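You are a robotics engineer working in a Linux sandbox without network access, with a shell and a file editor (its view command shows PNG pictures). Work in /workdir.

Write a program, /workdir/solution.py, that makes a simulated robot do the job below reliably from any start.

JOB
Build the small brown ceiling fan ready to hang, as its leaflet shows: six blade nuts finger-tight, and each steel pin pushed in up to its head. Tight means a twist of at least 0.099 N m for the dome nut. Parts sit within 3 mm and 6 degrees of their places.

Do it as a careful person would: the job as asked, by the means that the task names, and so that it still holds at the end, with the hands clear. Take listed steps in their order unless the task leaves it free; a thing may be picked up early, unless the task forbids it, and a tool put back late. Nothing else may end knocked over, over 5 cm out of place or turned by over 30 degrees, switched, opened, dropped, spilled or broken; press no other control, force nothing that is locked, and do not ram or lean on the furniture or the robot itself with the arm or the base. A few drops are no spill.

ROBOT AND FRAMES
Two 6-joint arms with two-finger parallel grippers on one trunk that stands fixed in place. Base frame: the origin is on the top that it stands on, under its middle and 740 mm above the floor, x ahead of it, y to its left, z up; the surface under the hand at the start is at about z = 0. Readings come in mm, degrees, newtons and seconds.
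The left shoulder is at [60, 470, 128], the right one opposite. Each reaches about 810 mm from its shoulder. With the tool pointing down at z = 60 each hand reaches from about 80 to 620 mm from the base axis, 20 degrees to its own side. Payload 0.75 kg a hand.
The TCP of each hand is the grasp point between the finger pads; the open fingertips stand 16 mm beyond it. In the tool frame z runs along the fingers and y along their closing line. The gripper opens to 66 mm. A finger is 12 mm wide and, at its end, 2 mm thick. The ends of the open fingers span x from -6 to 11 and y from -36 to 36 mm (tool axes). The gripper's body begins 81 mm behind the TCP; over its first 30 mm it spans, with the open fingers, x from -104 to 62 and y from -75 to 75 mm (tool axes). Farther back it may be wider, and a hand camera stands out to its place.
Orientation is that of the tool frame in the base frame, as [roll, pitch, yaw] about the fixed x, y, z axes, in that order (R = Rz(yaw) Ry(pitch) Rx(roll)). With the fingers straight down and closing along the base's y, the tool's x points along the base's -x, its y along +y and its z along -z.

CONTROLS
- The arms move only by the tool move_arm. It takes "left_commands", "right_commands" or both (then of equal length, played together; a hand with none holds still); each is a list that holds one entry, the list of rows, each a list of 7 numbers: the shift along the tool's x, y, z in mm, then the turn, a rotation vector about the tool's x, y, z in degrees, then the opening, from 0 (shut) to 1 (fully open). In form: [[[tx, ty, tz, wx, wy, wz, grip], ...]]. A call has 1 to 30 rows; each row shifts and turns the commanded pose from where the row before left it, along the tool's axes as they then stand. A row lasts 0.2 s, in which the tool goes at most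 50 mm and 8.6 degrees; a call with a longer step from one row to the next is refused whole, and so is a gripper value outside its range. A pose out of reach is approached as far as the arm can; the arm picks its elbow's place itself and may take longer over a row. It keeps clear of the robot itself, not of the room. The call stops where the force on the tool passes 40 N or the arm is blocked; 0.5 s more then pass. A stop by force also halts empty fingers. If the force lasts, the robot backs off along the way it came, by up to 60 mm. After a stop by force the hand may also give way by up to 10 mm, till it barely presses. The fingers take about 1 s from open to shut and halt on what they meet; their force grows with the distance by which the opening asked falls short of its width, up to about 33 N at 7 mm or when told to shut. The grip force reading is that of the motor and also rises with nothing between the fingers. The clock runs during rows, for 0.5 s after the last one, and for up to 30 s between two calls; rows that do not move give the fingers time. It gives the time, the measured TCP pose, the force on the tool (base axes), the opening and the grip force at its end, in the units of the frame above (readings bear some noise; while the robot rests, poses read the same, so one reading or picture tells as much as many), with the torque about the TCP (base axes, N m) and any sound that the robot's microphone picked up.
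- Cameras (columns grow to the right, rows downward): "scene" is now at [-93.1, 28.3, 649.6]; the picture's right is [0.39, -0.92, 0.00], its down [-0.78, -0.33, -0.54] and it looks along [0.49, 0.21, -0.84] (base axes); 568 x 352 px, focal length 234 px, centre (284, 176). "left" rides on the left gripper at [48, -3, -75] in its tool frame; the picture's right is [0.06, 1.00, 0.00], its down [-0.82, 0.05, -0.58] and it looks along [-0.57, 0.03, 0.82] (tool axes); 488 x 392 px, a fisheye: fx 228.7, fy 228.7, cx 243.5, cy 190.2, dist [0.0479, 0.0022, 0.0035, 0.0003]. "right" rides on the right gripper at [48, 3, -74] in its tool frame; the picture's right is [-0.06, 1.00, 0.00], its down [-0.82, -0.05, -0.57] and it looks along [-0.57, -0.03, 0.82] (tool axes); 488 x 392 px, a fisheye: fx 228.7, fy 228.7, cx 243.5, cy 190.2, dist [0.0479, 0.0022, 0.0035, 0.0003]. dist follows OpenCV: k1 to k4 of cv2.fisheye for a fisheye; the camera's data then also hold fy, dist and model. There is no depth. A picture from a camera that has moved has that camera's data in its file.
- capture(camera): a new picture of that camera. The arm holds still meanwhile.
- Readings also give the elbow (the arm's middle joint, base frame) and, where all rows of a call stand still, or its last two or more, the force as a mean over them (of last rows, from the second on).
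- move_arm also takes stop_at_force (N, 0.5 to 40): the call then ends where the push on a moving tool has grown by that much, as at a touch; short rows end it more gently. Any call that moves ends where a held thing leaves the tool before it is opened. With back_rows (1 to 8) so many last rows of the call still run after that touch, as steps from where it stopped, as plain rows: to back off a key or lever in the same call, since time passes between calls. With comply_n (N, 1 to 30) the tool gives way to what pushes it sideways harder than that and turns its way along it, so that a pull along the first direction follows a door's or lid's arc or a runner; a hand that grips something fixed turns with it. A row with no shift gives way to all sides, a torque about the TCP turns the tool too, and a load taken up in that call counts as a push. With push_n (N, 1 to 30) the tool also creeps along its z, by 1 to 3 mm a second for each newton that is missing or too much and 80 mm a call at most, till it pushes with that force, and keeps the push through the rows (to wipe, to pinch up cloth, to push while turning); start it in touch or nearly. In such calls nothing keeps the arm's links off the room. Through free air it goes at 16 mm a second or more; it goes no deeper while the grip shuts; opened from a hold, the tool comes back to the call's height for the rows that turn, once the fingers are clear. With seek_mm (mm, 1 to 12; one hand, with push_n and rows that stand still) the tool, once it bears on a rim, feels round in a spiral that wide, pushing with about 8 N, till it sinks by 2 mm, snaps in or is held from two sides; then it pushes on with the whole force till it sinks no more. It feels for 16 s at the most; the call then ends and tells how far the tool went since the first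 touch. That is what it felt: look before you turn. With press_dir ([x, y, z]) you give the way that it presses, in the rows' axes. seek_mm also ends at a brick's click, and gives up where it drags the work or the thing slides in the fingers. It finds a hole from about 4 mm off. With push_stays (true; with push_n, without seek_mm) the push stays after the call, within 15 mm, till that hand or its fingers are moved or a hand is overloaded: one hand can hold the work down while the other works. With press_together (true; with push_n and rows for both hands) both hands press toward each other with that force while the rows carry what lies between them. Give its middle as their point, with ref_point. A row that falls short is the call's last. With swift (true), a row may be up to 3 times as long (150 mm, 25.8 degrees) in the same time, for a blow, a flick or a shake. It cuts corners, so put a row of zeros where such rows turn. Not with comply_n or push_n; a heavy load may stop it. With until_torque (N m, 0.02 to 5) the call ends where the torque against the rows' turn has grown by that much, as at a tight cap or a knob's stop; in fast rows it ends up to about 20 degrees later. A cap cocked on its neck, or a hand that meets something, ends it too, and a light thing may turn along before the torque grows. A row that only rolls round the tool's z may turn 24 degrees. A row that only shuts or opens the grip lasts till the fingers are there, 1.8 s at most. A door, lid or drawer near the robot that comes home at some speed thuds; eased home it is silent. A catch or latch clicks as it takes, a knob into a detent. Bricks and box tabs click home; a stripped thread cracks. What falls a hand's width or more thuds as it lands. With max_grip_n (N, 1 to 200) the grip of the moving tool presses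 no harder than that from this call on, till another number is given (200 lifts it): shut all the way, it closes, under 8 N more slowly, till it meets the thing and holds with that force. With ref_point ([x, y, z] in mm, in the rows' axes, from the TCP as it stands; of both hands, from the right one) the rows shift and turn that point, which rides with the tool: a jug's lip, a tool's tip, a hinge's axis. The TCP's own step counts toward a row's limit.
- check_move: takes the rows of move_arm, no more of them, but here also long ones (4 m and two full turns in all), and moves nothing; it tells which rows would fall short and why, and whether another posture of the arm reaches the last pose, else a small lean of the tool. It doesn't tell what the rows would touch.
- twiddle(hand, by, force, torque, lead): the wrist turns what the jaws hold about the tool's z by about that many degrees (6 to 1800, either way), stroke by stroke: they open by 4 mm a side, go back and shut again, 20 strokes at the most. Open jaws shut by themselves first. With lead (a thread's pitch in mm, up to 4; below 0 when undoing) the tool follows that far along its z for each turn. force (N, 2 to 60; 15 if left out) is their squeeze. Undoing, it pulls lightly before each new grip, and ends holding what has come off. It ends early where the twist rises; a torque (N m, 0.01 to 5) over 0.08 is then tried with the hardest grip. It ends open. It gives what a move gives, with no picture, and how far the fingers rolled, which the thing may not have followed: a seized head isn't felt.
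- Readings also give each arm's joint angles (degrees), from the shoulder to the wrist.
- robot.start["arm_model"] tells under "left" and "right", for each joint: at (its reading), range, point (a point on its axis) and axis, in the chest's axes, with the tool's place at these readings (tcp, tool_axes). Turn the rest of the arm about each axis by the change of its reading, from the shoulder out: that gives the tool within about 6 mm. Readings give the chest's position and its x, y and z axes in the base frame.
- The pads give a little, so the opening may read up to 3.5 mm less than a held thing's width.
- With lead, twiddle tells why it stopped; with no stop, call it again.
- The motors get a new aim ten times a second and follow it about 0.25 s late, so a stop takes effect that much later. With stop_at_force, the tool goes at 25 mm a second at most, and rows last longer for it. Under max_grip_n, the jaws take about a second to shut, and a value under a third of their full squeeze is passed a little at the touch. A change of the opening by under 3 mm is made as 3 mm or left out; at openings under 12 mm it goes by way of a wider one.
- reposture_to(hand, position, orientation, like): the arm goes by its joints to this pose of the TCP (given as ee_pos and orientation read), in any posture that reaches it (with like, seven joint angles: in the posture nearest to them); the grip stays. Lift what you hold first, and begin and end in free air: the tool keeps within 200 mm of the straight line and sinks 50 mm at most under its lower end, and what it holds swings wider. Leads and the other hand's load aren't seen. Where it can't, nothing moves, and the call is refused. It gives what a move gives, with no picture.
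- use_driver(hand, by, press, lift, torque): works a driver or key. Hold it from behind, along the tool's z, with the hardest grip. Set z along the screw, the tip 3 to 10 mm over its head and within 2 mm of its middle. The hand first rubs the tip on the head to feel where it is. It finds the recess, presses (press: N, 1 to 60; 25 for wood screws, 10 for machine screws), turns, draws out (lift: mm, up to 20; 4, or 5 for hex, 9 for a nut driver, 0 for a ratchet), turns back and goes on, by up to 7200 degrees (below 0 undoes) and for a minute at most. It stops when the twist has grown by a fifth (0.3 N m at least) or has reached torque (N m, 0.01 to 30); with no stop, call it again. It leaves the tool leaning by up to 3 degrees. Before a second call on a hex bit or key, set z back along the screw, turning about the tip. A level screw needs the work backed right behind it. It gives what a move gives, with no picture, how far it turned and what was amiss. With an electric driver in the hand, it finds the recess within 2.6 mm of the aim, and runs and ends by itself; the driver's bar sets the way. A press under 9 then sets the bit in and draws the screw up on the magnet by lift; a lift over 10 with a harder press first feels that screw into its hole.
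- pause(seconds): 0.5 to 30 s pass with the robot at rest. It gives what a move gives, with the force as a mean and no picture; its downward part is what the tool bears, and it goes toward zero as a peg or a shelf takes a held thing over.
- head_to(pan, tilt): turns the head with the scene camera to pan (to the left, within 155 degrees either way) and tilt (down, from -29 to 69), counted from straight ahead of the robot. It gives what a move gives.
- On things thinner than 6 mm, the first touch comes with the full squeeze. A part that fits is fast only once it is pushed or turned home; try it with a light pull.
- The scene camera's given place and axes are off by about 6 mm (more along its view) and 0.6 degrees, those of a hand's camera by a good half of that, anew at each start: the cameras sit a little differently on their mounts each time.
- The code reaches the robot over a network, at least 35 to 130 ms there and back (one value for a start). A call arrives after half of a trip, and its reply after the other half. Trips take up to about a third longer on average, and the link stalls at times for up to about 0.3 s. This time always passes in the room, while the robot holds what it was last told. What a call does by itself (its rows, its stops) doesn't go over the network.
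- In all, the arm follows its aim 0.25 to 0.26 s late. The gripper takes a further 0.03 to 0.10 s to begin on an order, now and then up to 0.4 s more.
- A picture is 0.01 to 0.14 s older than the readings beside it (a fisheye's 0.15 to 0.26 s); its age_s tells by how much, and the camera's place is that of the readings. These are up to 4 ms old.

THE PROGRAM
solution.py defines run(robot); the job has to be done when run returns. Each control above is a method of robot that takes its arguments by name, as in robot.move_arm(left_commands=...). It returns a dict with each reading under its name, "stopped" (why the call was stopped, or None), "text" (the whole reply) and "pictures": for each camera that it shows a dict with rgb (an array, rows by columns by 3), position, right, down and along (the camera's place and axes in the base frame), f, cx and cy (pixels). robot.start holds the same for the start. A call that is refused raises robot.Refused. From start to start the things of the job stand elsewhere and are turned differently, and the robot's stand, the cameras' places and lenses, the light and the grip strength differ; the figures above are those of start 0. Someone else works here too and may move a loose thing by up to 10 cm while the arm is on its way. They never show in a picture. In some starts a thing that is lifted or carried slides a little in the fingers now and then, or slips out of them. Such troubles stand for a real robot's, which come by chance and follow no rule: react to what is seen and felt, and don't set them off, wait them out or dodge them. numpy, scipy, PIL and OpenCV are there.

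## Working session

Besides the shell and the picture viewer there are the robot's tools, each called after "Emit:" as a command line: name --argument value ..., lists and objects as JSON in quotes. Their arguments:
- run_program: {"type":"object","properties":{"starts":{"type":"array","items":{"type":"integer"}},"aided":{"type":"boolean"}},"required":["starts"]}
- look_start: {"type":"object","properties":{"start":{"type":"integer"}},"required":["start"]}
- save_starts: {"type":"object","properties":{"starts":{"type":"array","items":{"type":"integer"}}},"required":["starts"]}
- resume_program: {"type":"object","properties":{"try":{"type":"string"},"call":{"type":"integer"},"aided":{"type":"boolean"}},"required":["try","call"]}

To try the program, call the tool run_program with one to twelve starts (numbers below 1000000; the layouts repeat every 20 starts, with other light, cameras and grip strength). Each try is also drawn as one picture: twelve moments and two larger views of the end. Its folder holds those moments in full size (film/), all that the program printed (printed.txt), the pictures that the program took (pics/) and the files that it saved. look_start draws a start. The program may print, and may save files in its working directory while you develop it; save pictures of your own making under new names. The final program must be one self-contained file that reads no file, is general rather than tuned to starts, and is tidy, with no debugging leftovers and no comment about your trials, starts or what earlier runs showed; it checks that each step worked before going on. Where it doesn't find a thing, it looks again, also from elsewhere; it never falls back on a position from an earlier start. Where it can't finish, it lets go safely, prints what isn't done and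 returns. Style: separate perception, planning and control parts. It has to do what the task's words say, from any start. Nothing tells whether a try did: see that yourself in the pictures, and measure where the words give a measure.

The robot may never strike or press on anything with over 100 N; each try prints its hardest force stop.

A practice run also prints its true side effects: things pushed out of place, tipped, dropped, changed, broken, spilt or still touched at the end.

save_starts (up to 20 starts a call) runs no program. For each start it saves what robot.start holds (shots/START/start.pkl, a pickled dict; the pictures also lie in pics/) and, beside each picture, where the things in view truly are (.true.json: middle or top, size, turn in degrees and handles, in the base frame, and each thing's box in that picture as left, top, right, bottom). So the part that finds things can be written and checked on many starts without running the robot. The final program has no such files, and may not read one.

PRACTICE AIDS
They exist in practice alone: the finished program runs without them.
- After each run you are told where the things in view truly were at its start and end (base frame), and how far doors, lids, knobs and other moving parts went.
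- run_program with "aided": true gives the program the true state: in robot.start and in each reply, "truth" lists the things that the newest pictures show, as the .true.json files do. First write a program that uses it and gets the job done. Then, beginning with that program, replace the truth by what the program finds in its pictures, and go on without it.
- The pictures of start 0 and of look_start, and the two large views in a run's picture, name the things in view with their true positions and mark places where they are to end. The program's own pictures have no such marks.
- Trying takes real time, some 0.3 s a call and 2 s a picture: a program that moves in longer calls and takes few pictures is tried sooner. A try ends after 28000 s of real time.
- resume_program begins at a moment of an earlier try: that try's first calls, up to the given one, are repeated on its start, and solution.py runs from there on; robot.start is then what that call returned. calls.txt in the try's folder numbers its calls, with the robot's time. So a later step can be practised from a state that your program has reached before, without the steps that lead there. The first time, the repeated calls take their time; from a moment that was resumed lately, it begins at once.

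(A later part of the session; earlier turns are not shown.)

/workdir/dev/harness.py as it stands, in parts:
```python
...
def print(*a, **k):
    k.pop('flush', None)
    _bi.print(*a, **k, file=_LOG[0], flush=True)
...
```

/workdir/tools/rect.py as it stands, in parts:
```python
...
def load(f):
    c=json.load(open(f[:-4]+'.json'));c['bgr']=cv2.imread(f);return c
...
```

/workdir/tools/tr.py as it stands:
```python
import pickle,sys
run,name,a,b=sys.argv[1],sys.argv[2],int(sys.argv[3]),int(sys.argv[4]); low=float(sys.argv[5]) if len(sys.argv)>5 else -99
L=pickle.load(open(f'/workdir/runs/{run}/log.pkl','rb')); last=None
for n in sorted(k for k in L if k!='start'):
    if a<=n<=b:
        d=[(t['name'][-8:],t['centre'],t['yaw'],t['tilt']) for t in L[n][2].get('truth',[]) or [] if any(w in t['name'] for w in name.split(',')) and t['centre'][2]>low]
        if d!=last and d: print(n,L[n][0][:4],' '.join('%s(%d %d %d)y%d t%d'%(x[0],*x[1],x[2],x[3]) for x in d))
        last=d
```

```bash
cd /workdir; grep -v "^detect" runs/033_start57/log.txt | sed -n '/> mount cup/,/no cup/p' | cut -c1-200 | head -70; python tools/tr.py 033_start57 cup 1180 1215 | cut -c1-200; cat src/i_survey.py
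```

```text
> mount cup canopy#13  @1159
> take left cup canopy(233,474,26) lean55/h-105  @1159
   #1161 see_loose s0.74 n531 c0.37  moved(tool axes) [-0.27 -0.15  1.74 -0.13  0.27  0.2 ]
   settle 1 calls -> 0.37
   #1168 see_held s0.26 n349 c0.04  moved(tool axes) [-0.7  -0.25 -1.09  0.92  5.2   0.62]
   #1168 see_held+far s0.56 n437 c0.50  moved(tool axes) [ 1.85 -0.92  5.93 -1.59 -9.53  2.47]
   @1168 held tool [272.28 462.66 101.2 ] width 1.9 gripF 30.2 F [1.1, -0.2, -3.2] Tq [0.07, -0.07, 0.02] bias [ 0.    0.1   0.02 -0.07 -0.11  0.05]
     hold [ 2.93 -0.58  5.21 -1.6  -9.83  2.52]
     truth bell canopy [336.0, 152.0, 131.0] yaw -46.0 tilt 0
     truth cup canopy [239.0, 468.0, 67.0] yaw -92.0 tilt 8
> insert left cup canopy#13 rod(332,151,205)   @1168
> align left cup canopy#13 rod(332,151,205)   @1168
   #1171 see_held s0.53 n437 c0.33  moved(tool axes) [ 0.   -0.01  0.05 -0.15 -0.14 -0.14]
   #1171 see_held+far s0.51 n434 c0.35  moved(tool axes) [-0.45 -0.09  0.18 -0.08 -0.59  0.18]
   #1171 see_fan s0.95 n58 c0.85  moved(tool axes) [-0.2   0.77  0.27  0.08  0.03  0.18]
   #1171 see_host s0.97 n73 c0.93  moved(tool axes) [ 1.34 -0.34 -2.78 -1.21 -0.33 -1.08]
   settle 0 calls -> 0.48
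> advance left  [0. 0. 1.] 119.00  @1173
< advance 121.66
   @1174  tool [372.54 143.72 360.32] width 1.9 gripF 29.5 F [6.9, -3.3, 8.1] Tq [0.16, 0.2, -0.05] bias [-0.08 -0.53  1.   -0.12 -0.22  0.22]
   #1175 see_held s0.54 n436 c0.36  moved(tool axes) [-0.02 -0.02  0.02 -0.   -0.1  -0.07]
   #1175 see_held+far s0.54 n438 c0.36  moved(tool axes) [ 0.17 -0.01  0.03 -0.16 -0.09 -0.35]
> advance left  [0. 0. 1.] 110.00  @1175
< advance 120.58
   @1176  tool [368.54 143.88 359.35] width 2.0 gripF 30.1 F [6.4, -2.3, 10.3] Tq [0.06, 0.3, -0.04] bias [-0.08 -0.53  1.   -0.12 -0.22  0.22]
   #1177 see_held s0.50 n423 c0.36  moved(tool axes) [-0.87  0.05 -0.5   0.18 -1.3  -0.26]
   #1177 see_held+far s0.52 n422 c0.33  moved(tool axes) [-0.18  0.02 -0.26  0.24 -1.05 -1.15]
> advance left  [0. 0. 1.] 141.00  @1178
< advance 140.26
   @1179  tool [367.   143.27 377.36] width 1.7 gripF 30.0 F [-5.1, 2.5, -4.7] Tq [0.02, -0.1, 0.12] bias [-0.08 -0.53  1.   -0.12 -0.22  0.22]
> align left cup canopy#13 rod(332,151,205)   @1179
   #1182 see_held s0.57 n435 c0.36  moved(tool axes) [ 0.4  -0.01  0.63 -0.08  1.46  0.31]
   #1182 see_held+far s0.51 n420 c0.36  moved(tool axes) [ 0.28 -0.15  1.3   0.   -1.19  0.87]
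   #1182 see_fan s0.90 n63 c0.77  moved(tool axes) [-0.22  0.83  0.29 -0.02  0.02  0.15]
   #1182 see_host s0.99 n78 c0.97  moved(tool axes) [ 1.35 -0.85 -2.73 -0.95 -0.35 -0.74]
   #1184 see_held s0.51 n422 c0.35  moved(tool axes) [-0.04 -0.05  0.15  0.16  0.06  0.08]
   #1184 see_held+far s0.51 n420 c0.37  moved(tool axes) [-0.42 -0.06  0.41  0.38 -0.04  0.49]
   #1184 see_fan s0.92 n64 c0.81  moved(tool axes) [-0.27 -0.1   0.59  0.05  0.05  0.01]
   #1184 see_host s0.97 n81 c0.91  moved(tool axes) [ 1.63 -2.03 -3.   -1.19 -0.37 -0.71]
   settle 2 calls -> 0.33
> advance left  [0. 0. 1.] 119.00  @1188
< advance 122.01
   @1189  tool [372.87 143.74 361.48] width 1.7 gripF 30.1 F [7.2, -3.1, 6.6] Tq [0.08, 0.19, -0.06] bias [-0.   -0.35  0.66 -0.13 -0.07  0.24]
   #1190 see_held s0.48 n420 c0.38  moved(tool axes) [-0.07 -0.02  0.02  0.04 -0.26  0.04]
   #1190 see_held+far s0.49 n419 c0.40  moved(tool axes) [-0.36 -0.03  0.31  0.18 -0.34  0.32]
> advance left  [0. 0. 1.] 110.00  @1190
< advance 120.26
   @1191  tool [369.26 144.2  359.8 ] width 2.0 gripF 30.1 F [5.5, -3.0, 10.6] Tq [0.14, 0.36, -0.06] bias [-0.   -0.35  0.66 -0.13 -0.07  0.24]
   #1192 see_held s0.47 n406 c0.39  moved(tool axes) [-0.87  0.03 -0.43  0.39 -1.07 -0.38]
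   #1192 see_held+far s0.50 n401 c0.37  moved(tool axes) [ 0.12  0.09  0.08  0.64 -0.55 -1.57]
> advance left  [0. 0. 1.] 141.00  @1193
< advance 140.60
   @1194  tool [367.54 144.72 378.43] width 1.7 gripF 29.8 F [-5.4, 2.3, -4.9] Tq [0.01, -0.08, 0.1] bias [-0.   -0.35  0.66 -0.13 -0.07  0.24]
> align left cup canopy#13 rod(333,151,205)   @1194
   #1197 see_held s0.45 n414 c0.19  moved(tool axes) [ 0.48 -0.05 -0.17 -0.2  -0.11  0.36]
   #1197 see_held+far s0.51 n416 c0.39  moved(tool axes) [-0.52 -0.23  0.74 -0.61 -0.09  1.82]
   #1197 see_fan s0.93 n71 c0.70  moved(tool axes) [ 0.49  0.6  -0.07  0.02  0.12  0.02]
   #1197 see_host s1.00 n78 c0.97  moved(tool axes) [ 1.5  -2.16 -2.72 -1.62 -0.25 -1.26]
   settle 2 calls -> 0.51
> advance left  [0. 0. 1.] 119.00  @1201
trouble: the cup canopy is not where it was
> withdraw left  @1201
> search cup canopy [333.4  154.4  329.34]  @1204
   #1205 move_arm: heard: thud
> confirm cup canopy    @1216
> confirm cup canopy    @1233
> confirm cup canopy    @1258
> call_right_arm   @1267
> mount cup canopy#13  @1271
> search cup canopy  @1271
1180 move p canopy(348 200 391)y-90 t3
1181 move p canopy(339 150 342)y-94 t2
1183 move p canopy(340 154 347)y-93 t3
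1185 move p canopy(341 154 340)y-92 t3
1186 move p canopy(340 155 333)y-91 t3
1187 move p canopy(342 154 335)y-92 t3
1188 move p canopy(341 154 335)y-91 t3
1189 move p canopy(339 154 328)y-91 t3
1191 move p canopy(334 154 327)y-90 t1
1193 move p canopy(334 153 327)y-90 t1
1194 move p canopy(333 154 345)y-90 t2
1195 move p canopy(348 200 397)y-90 t2
1196 move p canopy(340 154 342)y-94 t4
1198 move p canopy(342 158 342)y-91 t3
1199 move p canopy(343 158 336)y-90 t4
1200 move p canopy(343 157 335)y-90 t3
1201 move p canopy(342 157 333)y-90 t3
1204 move p canopy(341 158 335)y-90 t3
1205 move p canopy(480 288 27)y75 t180


# ======================================================================================
# The job: first getting to know the table and the arms
# ======================================================================================

# Yaw, lean and distance of the views of a landmark; and places of the table, from the motor, with those of their views
ROUND_THE_MOTOR = ((-40, 0, 300), (80, 0, 260), (20, 30, 290), (0, 45, 300), (-60, 30, 230), (-100, 45, 290),
                   (-140, 15, 260), (-180, 0, 240))
FROM_THE_RIGHT = ((40, 0, 300), (-40, 15, 250), (40, 30, 260), (100, 30, 280), (140, 0, 220))
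OVER_THE_TABLE = ((100, 40, 220, -160, 15), (90, -70, 230, -120, 15), (0, -260, 310, -80, 30), (-130, -130, 280, -80, 15),
                  (130, -80, 240, -40, 15), (160, 50, 230, -20, 15), (150, 180, 230, -20, 15), (10, 150, 230, -20, 15),
                  (-110, 210, 260, -60, 0), (100, 270, 230, -100, 30), (40, 290, 260, 40, 30))
UNSEEN = [(Lump(brick((130, 560), (-500, 540), (0, 75)), 200), np.eye(4))]


def ranked(yaw, lean, yaws=range(-180, 180, 20), leans=(0, 15, 30, 45)):
    """Tool attitudes in the order of their nearness to the wanted one."""
    return sorted(itertools.product(yaws, leans), key=lambda a: abs(wrap(a[0] - yaw)) + 2.5 * abs(a[1] - lean))


class Workshop:
    """The two arms and what they know of the table."""

    def __init__(self, robot):
        self.robot = robot
        self.left, self.right = Arm(robot, "left"), Arm(robot, "right")
        self.room = Room([arm.chain.shoulder for arm in (self.left, self.right)])
        self.motor, self.glances, self.lost = None, 0, []

    def move(self, arm, q, extra=()):
        """Take an arm to a posture along a free route."""
        obstacles = self.room.obstacles([arm.hold and arm.hold.thing], extra)
        width = arm.width if arm.hold else max(arm.width, arm.grip * FULL_OPENING)
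        arm.travel(arm.planner.route(arm.q, q, obstacles, width, arm.hold and arm.hold.skin))

    def go_home(self, arm):
        if not arm.at_home:
            self.move(arm, arm.home)

    def look_at(self, arm, target, reach, attitudes, extra=()):
        """A picture of a place from the first attitude that can be had, or None."""
        obstacles = self.room.obstacles(extra=extra)
        for further in (0, 50, -50, 110):
            for q in arm.planner.vantages(target, reach + further, attitudes, obstacles, arm.width):
                self.move(arm, q, extra=extra)
                return arm.look()
        return None

    def find_fingers(self, arm):
        picture = self.robot.start["pictures"][arm.side]
        for _ in range(3):
            found = fit_fingers(picture, arm.calibration.given_mount, arm.tint)
            if found.support > 0.8:
                return arm.calibration.see_fingers(found)
            arm.open_to(FULL_OPENING)
            arm.line(arm.tool @ turn(z=25))
            picture = arm.look().shot[0]

    def sight_landmark(self, arm, view, kind):
        """Improve an arm's calibration by a picture of its landmark."""
        calibration, q = arm.calibration, view.shot[1]
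        found = fit(kind.mesh, [(calibration.landmark(), 2 * calibration.doubt(q))], [view], keep=3)
        if found.support > 0.55 and found.count > 120:
            calibration.see_landmark(q, view.T, found)

    def overview(self):
        """Find the motor and the boards behind the parts with the head's camera."""
        picture = self.robot.start["pictures"]["scene"]
        for pan in (10, 35, -15, None):
            view = View(picture, given_pose(picture))
            found = detect(MOTOR, [view], [], 1)
            if found:
                self.motor = Thing(MOTOR, level(found[0].T))
                self.motor.fitted = self.motor.firm = True
                self.room.things.append(self.motor)
                return view
            if pan is not None:
                self.robot.head_to(pan=pan, tilt=55)
                picture = self.robot.capture(camera="scene")["pictures"]["scene"]
        raise Trouble("the motor is not to be seen")

    def survey(self):
        arm, room = self.left, self.room
        room.things, room.holders, room.boards = [], [], []
        scene = self.overview()
        unknown = UNSEEN + [(lump, shift(-20)) for lump, _ in find_backdrop(scene)]
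        unknown += [(Lump(drum((45, -20), (45, 215)), 100), found.T) for found in detect(ROD, [scene], [self.motor], 2)]
        views = self.calibrate(arm, self.motor, ROUND_THE_MOTOR, unknown)
        self.motor.T = drilled(arm.calibration.landmark(), SPINDLE_BORES, views, (0, 120, 240))
        for x, y, reach, yaw, lean in OVER_THE_TABLE:
            views.append(self.look_at(arm, self.motor.T[:3, 3] + (x, y, 0), reach, ranked(yaw, lean), unknown))
        views = [view for view in views if view]
        for kind, count in KIT.items():
            if kind.paint != BROWN and not room.boards:
                room.boards = find_backdrop(self.trued(scene))
            self.admit(kind, detect(kind, views, room.things, count, fixtures=room.fixtures + room.boards))
        for kind, count in KIT.items():
            while len(room.loose(kind)) < count and self.search(kind):
                pass
        return views

    def trued(self, view):
        """The head's view, with its pose set right by the things that are known."""
        whole = sum((t.kind.mesh.at(t.T) for t in self.room.things), Mesh())
        error = fit(whole, [(np.eye(4), spread([6, 6, 12, 1, 1, 1], view.T, np.eye(4)))], [view])
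        view.T = inv(error.T) @ view.T
        return view

    def calibrate(self, arm, landmark, sides, unknown):
        """Find an arm's errors by looking at a thing from several sides. Gives the views."""
        self.find_fingers(arm)
        arm.calibration.anchor, views = landmark.T, []
        target = apply(landmark.T, landmark.kind.core.mean(0))
        for yaw, lean, reach in sides:
            view = self.look_at(arm, target, reach, ranked(yaw, lean), unknown)
            if view:
                self.sight_landmark(arm, view, landmark.kind)
                views.append(view)
        if len(arm.calibration.sightings) < 0.6 * len(sides):
            raise Trouble(f"the {arm.side} hand's camera does not make out the {landmark.kind.name}")
        return [arm.view_of(*view.shot) for view in views]

    def call_right_arm(self):
        """Calibrate the right arm on the blade that lies nearest to it, or else on the motor."""
        arm, calibration = self.right, self.right.calibration
        self.go_home(self.left)
        if not calibration.sightings:
            landmark = min(self.room.loose(BLADE) + [self.motor], key=lambda t: t.T[1, 3])
            try:
                self.calibrate(arm, landmark, FROM_THE_RIGHT, UNSEEN)
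            except Trouble:
                calibration.sightings.clear()
                raise
            calibration.base = landmark.T @ inv(calibration.landmark()) @ calibration.base
            if landmark is not self.motor:
                self.true_heading(arm, landmark.middle)

    def true_heading(self, arm, about):
        """Turn an arm's frame about a known point until it has the motor in the right direction."""
        motor = self.motor
        view = self.look_at(arm, motor.middle, 260, ranked(60, 30), UNSEEN)
        found = view and fit(MOTOR.mesh, [on_table(motor.T, 5, 2, 1.5)], [view], blockers_of(self.room.others(motor)), 3)
        if found and convincing(found, MOTOR):
            yaw = wrap(heading(motor.T[:3, 3] - about) - heading(found.T[:3, 3] - about))
            arm.calibration.base = turned(arm.calibration.base, yaw, about)

    def glance(self, spot, reach, lean, unseen):
        """A picture of a spot, from a new side each time, by the arm on whose side it lies. It comes in a list."""
        arm = self.right if spot[1] < -170 else self.left
        if arm is self.right:
            self.call_right_arm()
        else:
            self.go_home(self.right)
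        self.glances, arm.grip = self.glances + 1, arm.grip if arm.hold else 1.0
        view = self.look_at(arm, spot, reach, ranked(137.5 * self.glances, lean), unseen)
        return [view] if view else []

    def search(self, kind, near=None):
        """Look for a part that is missing: first round the place where it was, then all over the table."""
        room, views, phantoms, unseen = self.room, [], [], UNSEEN
        spots = [self.motor.T[:3, 3] + (x, y, 0) for x, y, *_ in OVER_THE_TABLE + ((0, -430),)]
        if near is not None:
            spots = [near * (1, 1, 0)] * 2 + sorted(spots, key=lambda spot: np.linalg.norm(spot - near))
            unseen = unseen + [(Lump(drum((120, 0), (120, 2 * kind.radius + 15)), 100), pose(spots[0]))]
        for spot in spots:
            fresh = self.glance(spot, 270, 15, unseen)
            views += fresh
            if fresh and len(views) > 1:
                area = around(spot, 120 + kind.radius)
                for guess in detect(kind, views[-3:], room.things + phantoms, 2, area, room.fixtures + room.boards, True):
                    found = self.confirm(kind, guess.T, fresh)
                    if found:
                        return self.admit(kind, found, near is not None)
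                    phantoms.append(Thing(kind, guess.T))
        return []

    def confirm(self, kind, T, views):
        """Make sure of a part, and of the way it lies, from close by."""
        room, middle = self.room, apply(T, kind.middle)
        unseen = [(Lump(drum((kind.radius, 0), (kind.radius, middle[2] + kind.radius)), 100), shift(*middle[:2]))]
        for _ in range(3):
            views = views + self.glance(middle, 130 + 1.5 * kind.radius, 20, unseen)
        found = detect(kind, views, room.things, 1, around(middle, 15 + 1.3 * kind.radius), room.fixtures, True)
        return [f for f in found if f.count > 80 and f.support > 0.6 * kind.clarity]

    def admit(self, kind, results, confirmed=False):
        things = [Thing(kind, found.T, confirmed) for found in results]
        self.room.things += things
        self.room.holders += [lump for found in results for lump in found.holder]
        return things
```

View /workdir/runs/033_start57/film.png

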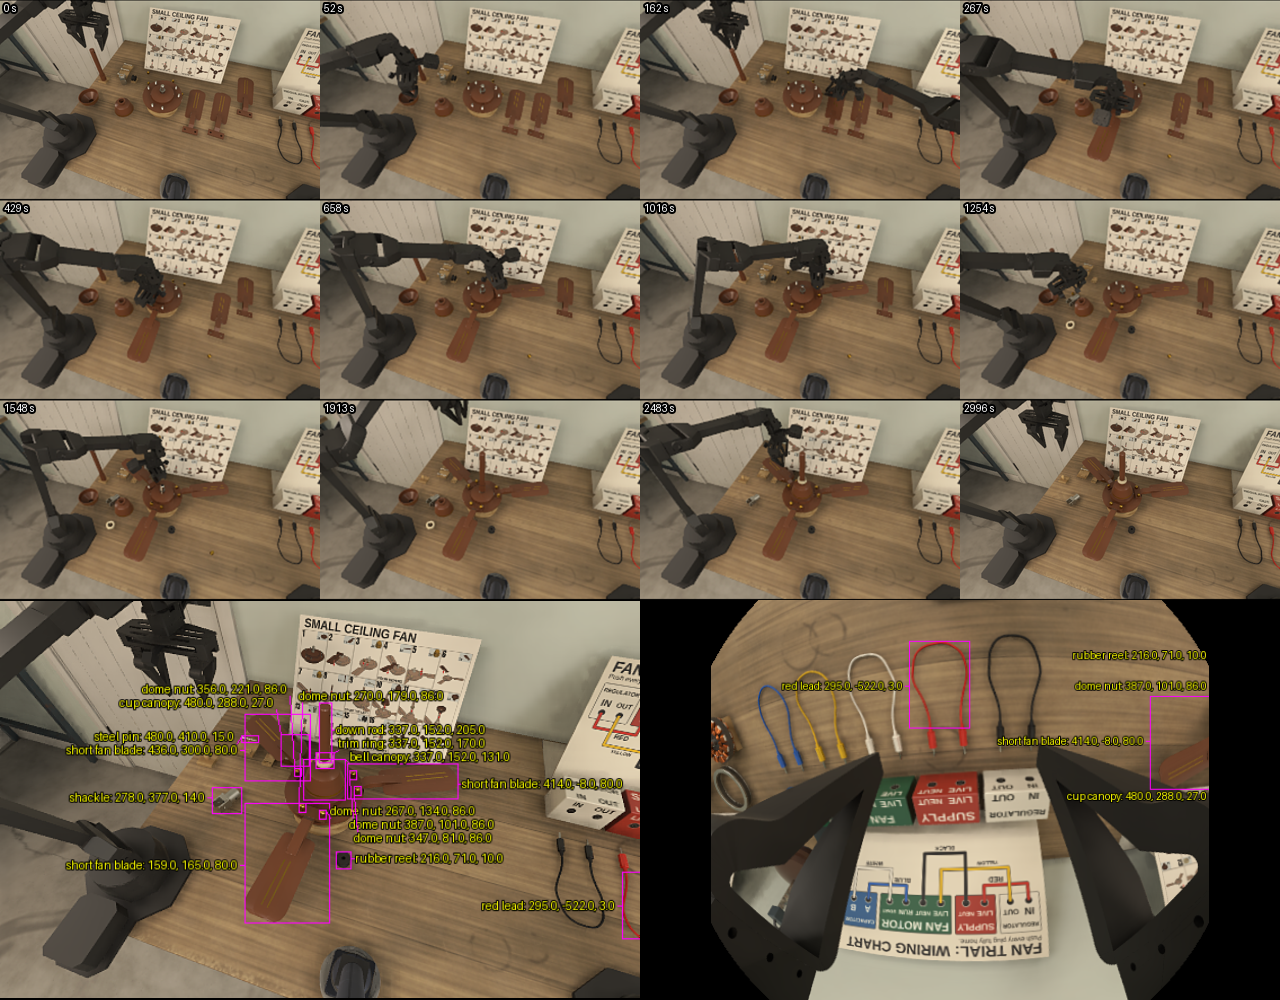

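```bash
cd /workdir; python - <<'EOF'
import pickle,cv2,glob
L=pickle.load(open('runs/033_start57/log.pkl','rb'))
for n in list(range(1164,1171))+list(range(1196,1207)):
    name,k,r=L[n]
    print(n,name,r.get('left_ee_pos'),r.get('left_gripper_width'),r.get('left_grip_force'),r.get('stopped'),[ (t['centre'],t['yaw'],t['tilt']) for t in r.get('truth',[]) if 'cup' in t['name']])
print(sorted(glob.glob('runs/033_start57/dbg_1*')))
im=cv2.imread(sorted(glob.glob('runs/033_start57/dbg_11[6]*'))[0]); cv2.imwrite('view/a.png',im[:520])
import numpy as np
for f in sorted(glob.glob('runs/03[123]_*/log.txt')):
    ls=open(f).read().split('\n')
    for i,l in enumerate(ls):
        if l.startswith('> take') and 'cup' in l:
            w=[x.split('width')[1].split()[0] for x in ls[i:i+40] if ' width ' in x][:5]; s=[x.split()[1][8:]+x.split()[2] for x in ls[i:i+14] if 'see_held' in x]
            print(f[5:16],l[16:],w,s)
EOF
```

```text
1164 move_arm [275.5, 471.4, 53.3] 15.7 0.1 None [([240.0, 475.0, 27.0], -95.0, 0)]
1165 move_arm [273.2, 466.3, 49.9] 15.7 0.1 None [([240.0, 475.0, 27.0], -95.0, 0)]
1166 move_arm [273.3, 465.9, 50.0] 3.4 30.1 None [([240.0, 476.0, 27.0], -97.0, 0)]
1167 move_arm [273.2, 465.6, 96.1] 1.9 30.2 None [([239.0, 468.0, 67.0], -92.0, 8)]
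1168 capture None None None None [([239.0, 468.0, 67.0], -92.0, 8)]
1169 move_arm [354.9, 104.8, 490.7] 1.9 29.5 None [([316.0, 99.0, 457.0], -84.0, 21)]
1170 move_arm [379.1, 139.3, 376.7] 1.8 30.0 None [([340.0, 155.0, 345.0], -95.0, 3)]
1196 move_arm [378.1, 138.3, 375.3] 1.7 29.7 None [([340.0, 154.0, 342.0], -94.0, 4)]
1197 capture None None None None [([340.0, 154.0, 342.0], -94.0, 4)]
1198 move_arm [381.4, 144.4, 375.0] 1.7 29.7 None [([342.0, 158.0, 342.0], -91.0, 3)]
1199 move_arm [382.2, 144.8, 369.2] 1.7 30.3 None [([343.0, 158.0, 336.0], -90.0, 4)]
1200 move_arm [382.3, 144.8, 368.3] 1.6 29.8 None [([343.0, 157.0, 335.0], -90.0, 3)]
1201 move_arm [381.8, 144.8, 365.5] 1.6 30.2 None [([342.0, 157.0, 333.0], -90.0, 3)]
1202 move_arm [381.6, 144.7, 365.4] 1.6 30.6 None [([342.0, 157.0, 333.0], -90.0, 3)]
1203 move_arm [381.6, 144.8, 365.4] 1.6 30.3 None [([342.0, 157.0, 333.0], -90.0, 3)]
1204 move_arm [380.9, 145.4, 367.4] 1.6 29.8 None [([341.0, 158.0, 335.0], -90.0, 3)]
1205 move_arm [282.8, -12.7, 449.7] 66.0 0.0 None [([480.0, 288.0, 27.0], 75.0, 180)]
1206 move_arm [267.9, 0.8, 179.1] 66.0 0.1 None [([480.0, 288.0, 27.0], 75.0, 180)]
['runs/033_start57/dbg_1002.jpg', 'runs/033_start57/dbg_1014.jpg', 'runs/033_start57/dbg_1054.jpg', 'runs/033_start57/dbg_1106.jpg', 'runs/033_start57/dbg_1137.jpg', 'runs/033_start57/dbg_1161.jpg', 'runs/033_start57/dbg_129.jpg', 'runs/033_start57/dbg_154.jpg']
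031_start38 canopy(262,452,27) lean54/h90  @175 ['3.1', '3.1', '3.1', '3.1'] ['s0.36', '+fars0.70', 's0.65', '+fars0.66']
031_start39 canopy(228,456,27) lean55/h-120  @173 ['3.5', '3.5', '3.5', '3.5'] ['s0.69', '+fars0.69', 's0.65', '+fars0.64']
031_start43 canopy(298,394,26) lean55/h-119  @235 ['2.9', '2.9', '2.9', '2.7'] ['s0.34', '+fars0.77', 's0.69', '+fars0.69']
032_start46 canopy(265,349,26) lean55/h44  @220 ['3.1', '3.1', '3.1', '3.1'] ['s0.75', '+fars0.75', 's0.69', '+fars0.70']
032_start48 canopy(249,450,27) lean54/h-104  @183 ['3.3', '3.3', '3.3', '3.0'] ['s0.73', '+fars0.74', 's0.70', '+fars0.70']
032_start49 canopy(286,469,26) lean55/h-89  @229 ['3.2', '3.2', '3.2', '3.2'] ['s0.64', '+fars0.64', 's0.59', '+fars0.58']
032_start50 canopy(245,468,27) lean55/h90  @185 ['3.0', '3.0', '3.0', '3.0'] ['s0.72', '+fars0.82', 's0.77', '+fars0.77']
032_start51 canopy(278,450,27) lean55/h-105  @243 ['3.1', '3.1', '3.1', '3.1'] ['s0.63', '+fars0.72', 's0.73', '+fars0.72']
033_start52 canopy(252,451,27) lean54/h89  @1003 ['3.0', '3.0', '3.0', '3.0', '3.0'] ['s0.72', '+fars0.73', 's0.70', '+fars0.70']
033_start53 canopy(241,451,26) lean55/h89  @923 ['3.5', '3.5', '3.5', '3.2'] ['s0.81', 's0.76', '+fars0.77']
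033_start54 canopy(228,435,27) lean55/h90  @1018 ['3.0', '3.0', '3.0', '3.0'] ['s0.78', '+fars0.78', 's0.76', '+fars0.77']
033_start55 canopy(268,380,26) lean55/h59  @1058 ['3.2', '3.2', '3.2', '3.2'] ['s0.67', '+fars0.75', 's0.66', '+fars0.74']
033_start56 canopy(221,448,27) lean54/h89  @945 ['2.9', '2.9', '2.9', '2.9'] ['s0.77', '+fars0.78', 's0.75', '+fars0.76']
033_start57 canopy(233,474,26) lean55/h-105  @1159 ['1.9', '1.9', '2.0', '1.7'] ['s0.26', '+fars0.56', 's0.53', '+fars0.51']
033_start58 canopy(263,452,27) lean54/h90  @1144 ['3.0', '3.0', '3.0', '3.0'] ['s0.74', '+fars0.79', 's0.79', '+fars0.82']
033_start59 canopy(227,456,26) lean55/h-120  @1060 ['3.3', '3.1', '3.1', '3.1', '3.1'] ['s0.74', '+fars0.72', 's0.67', '+fars0.65']
```

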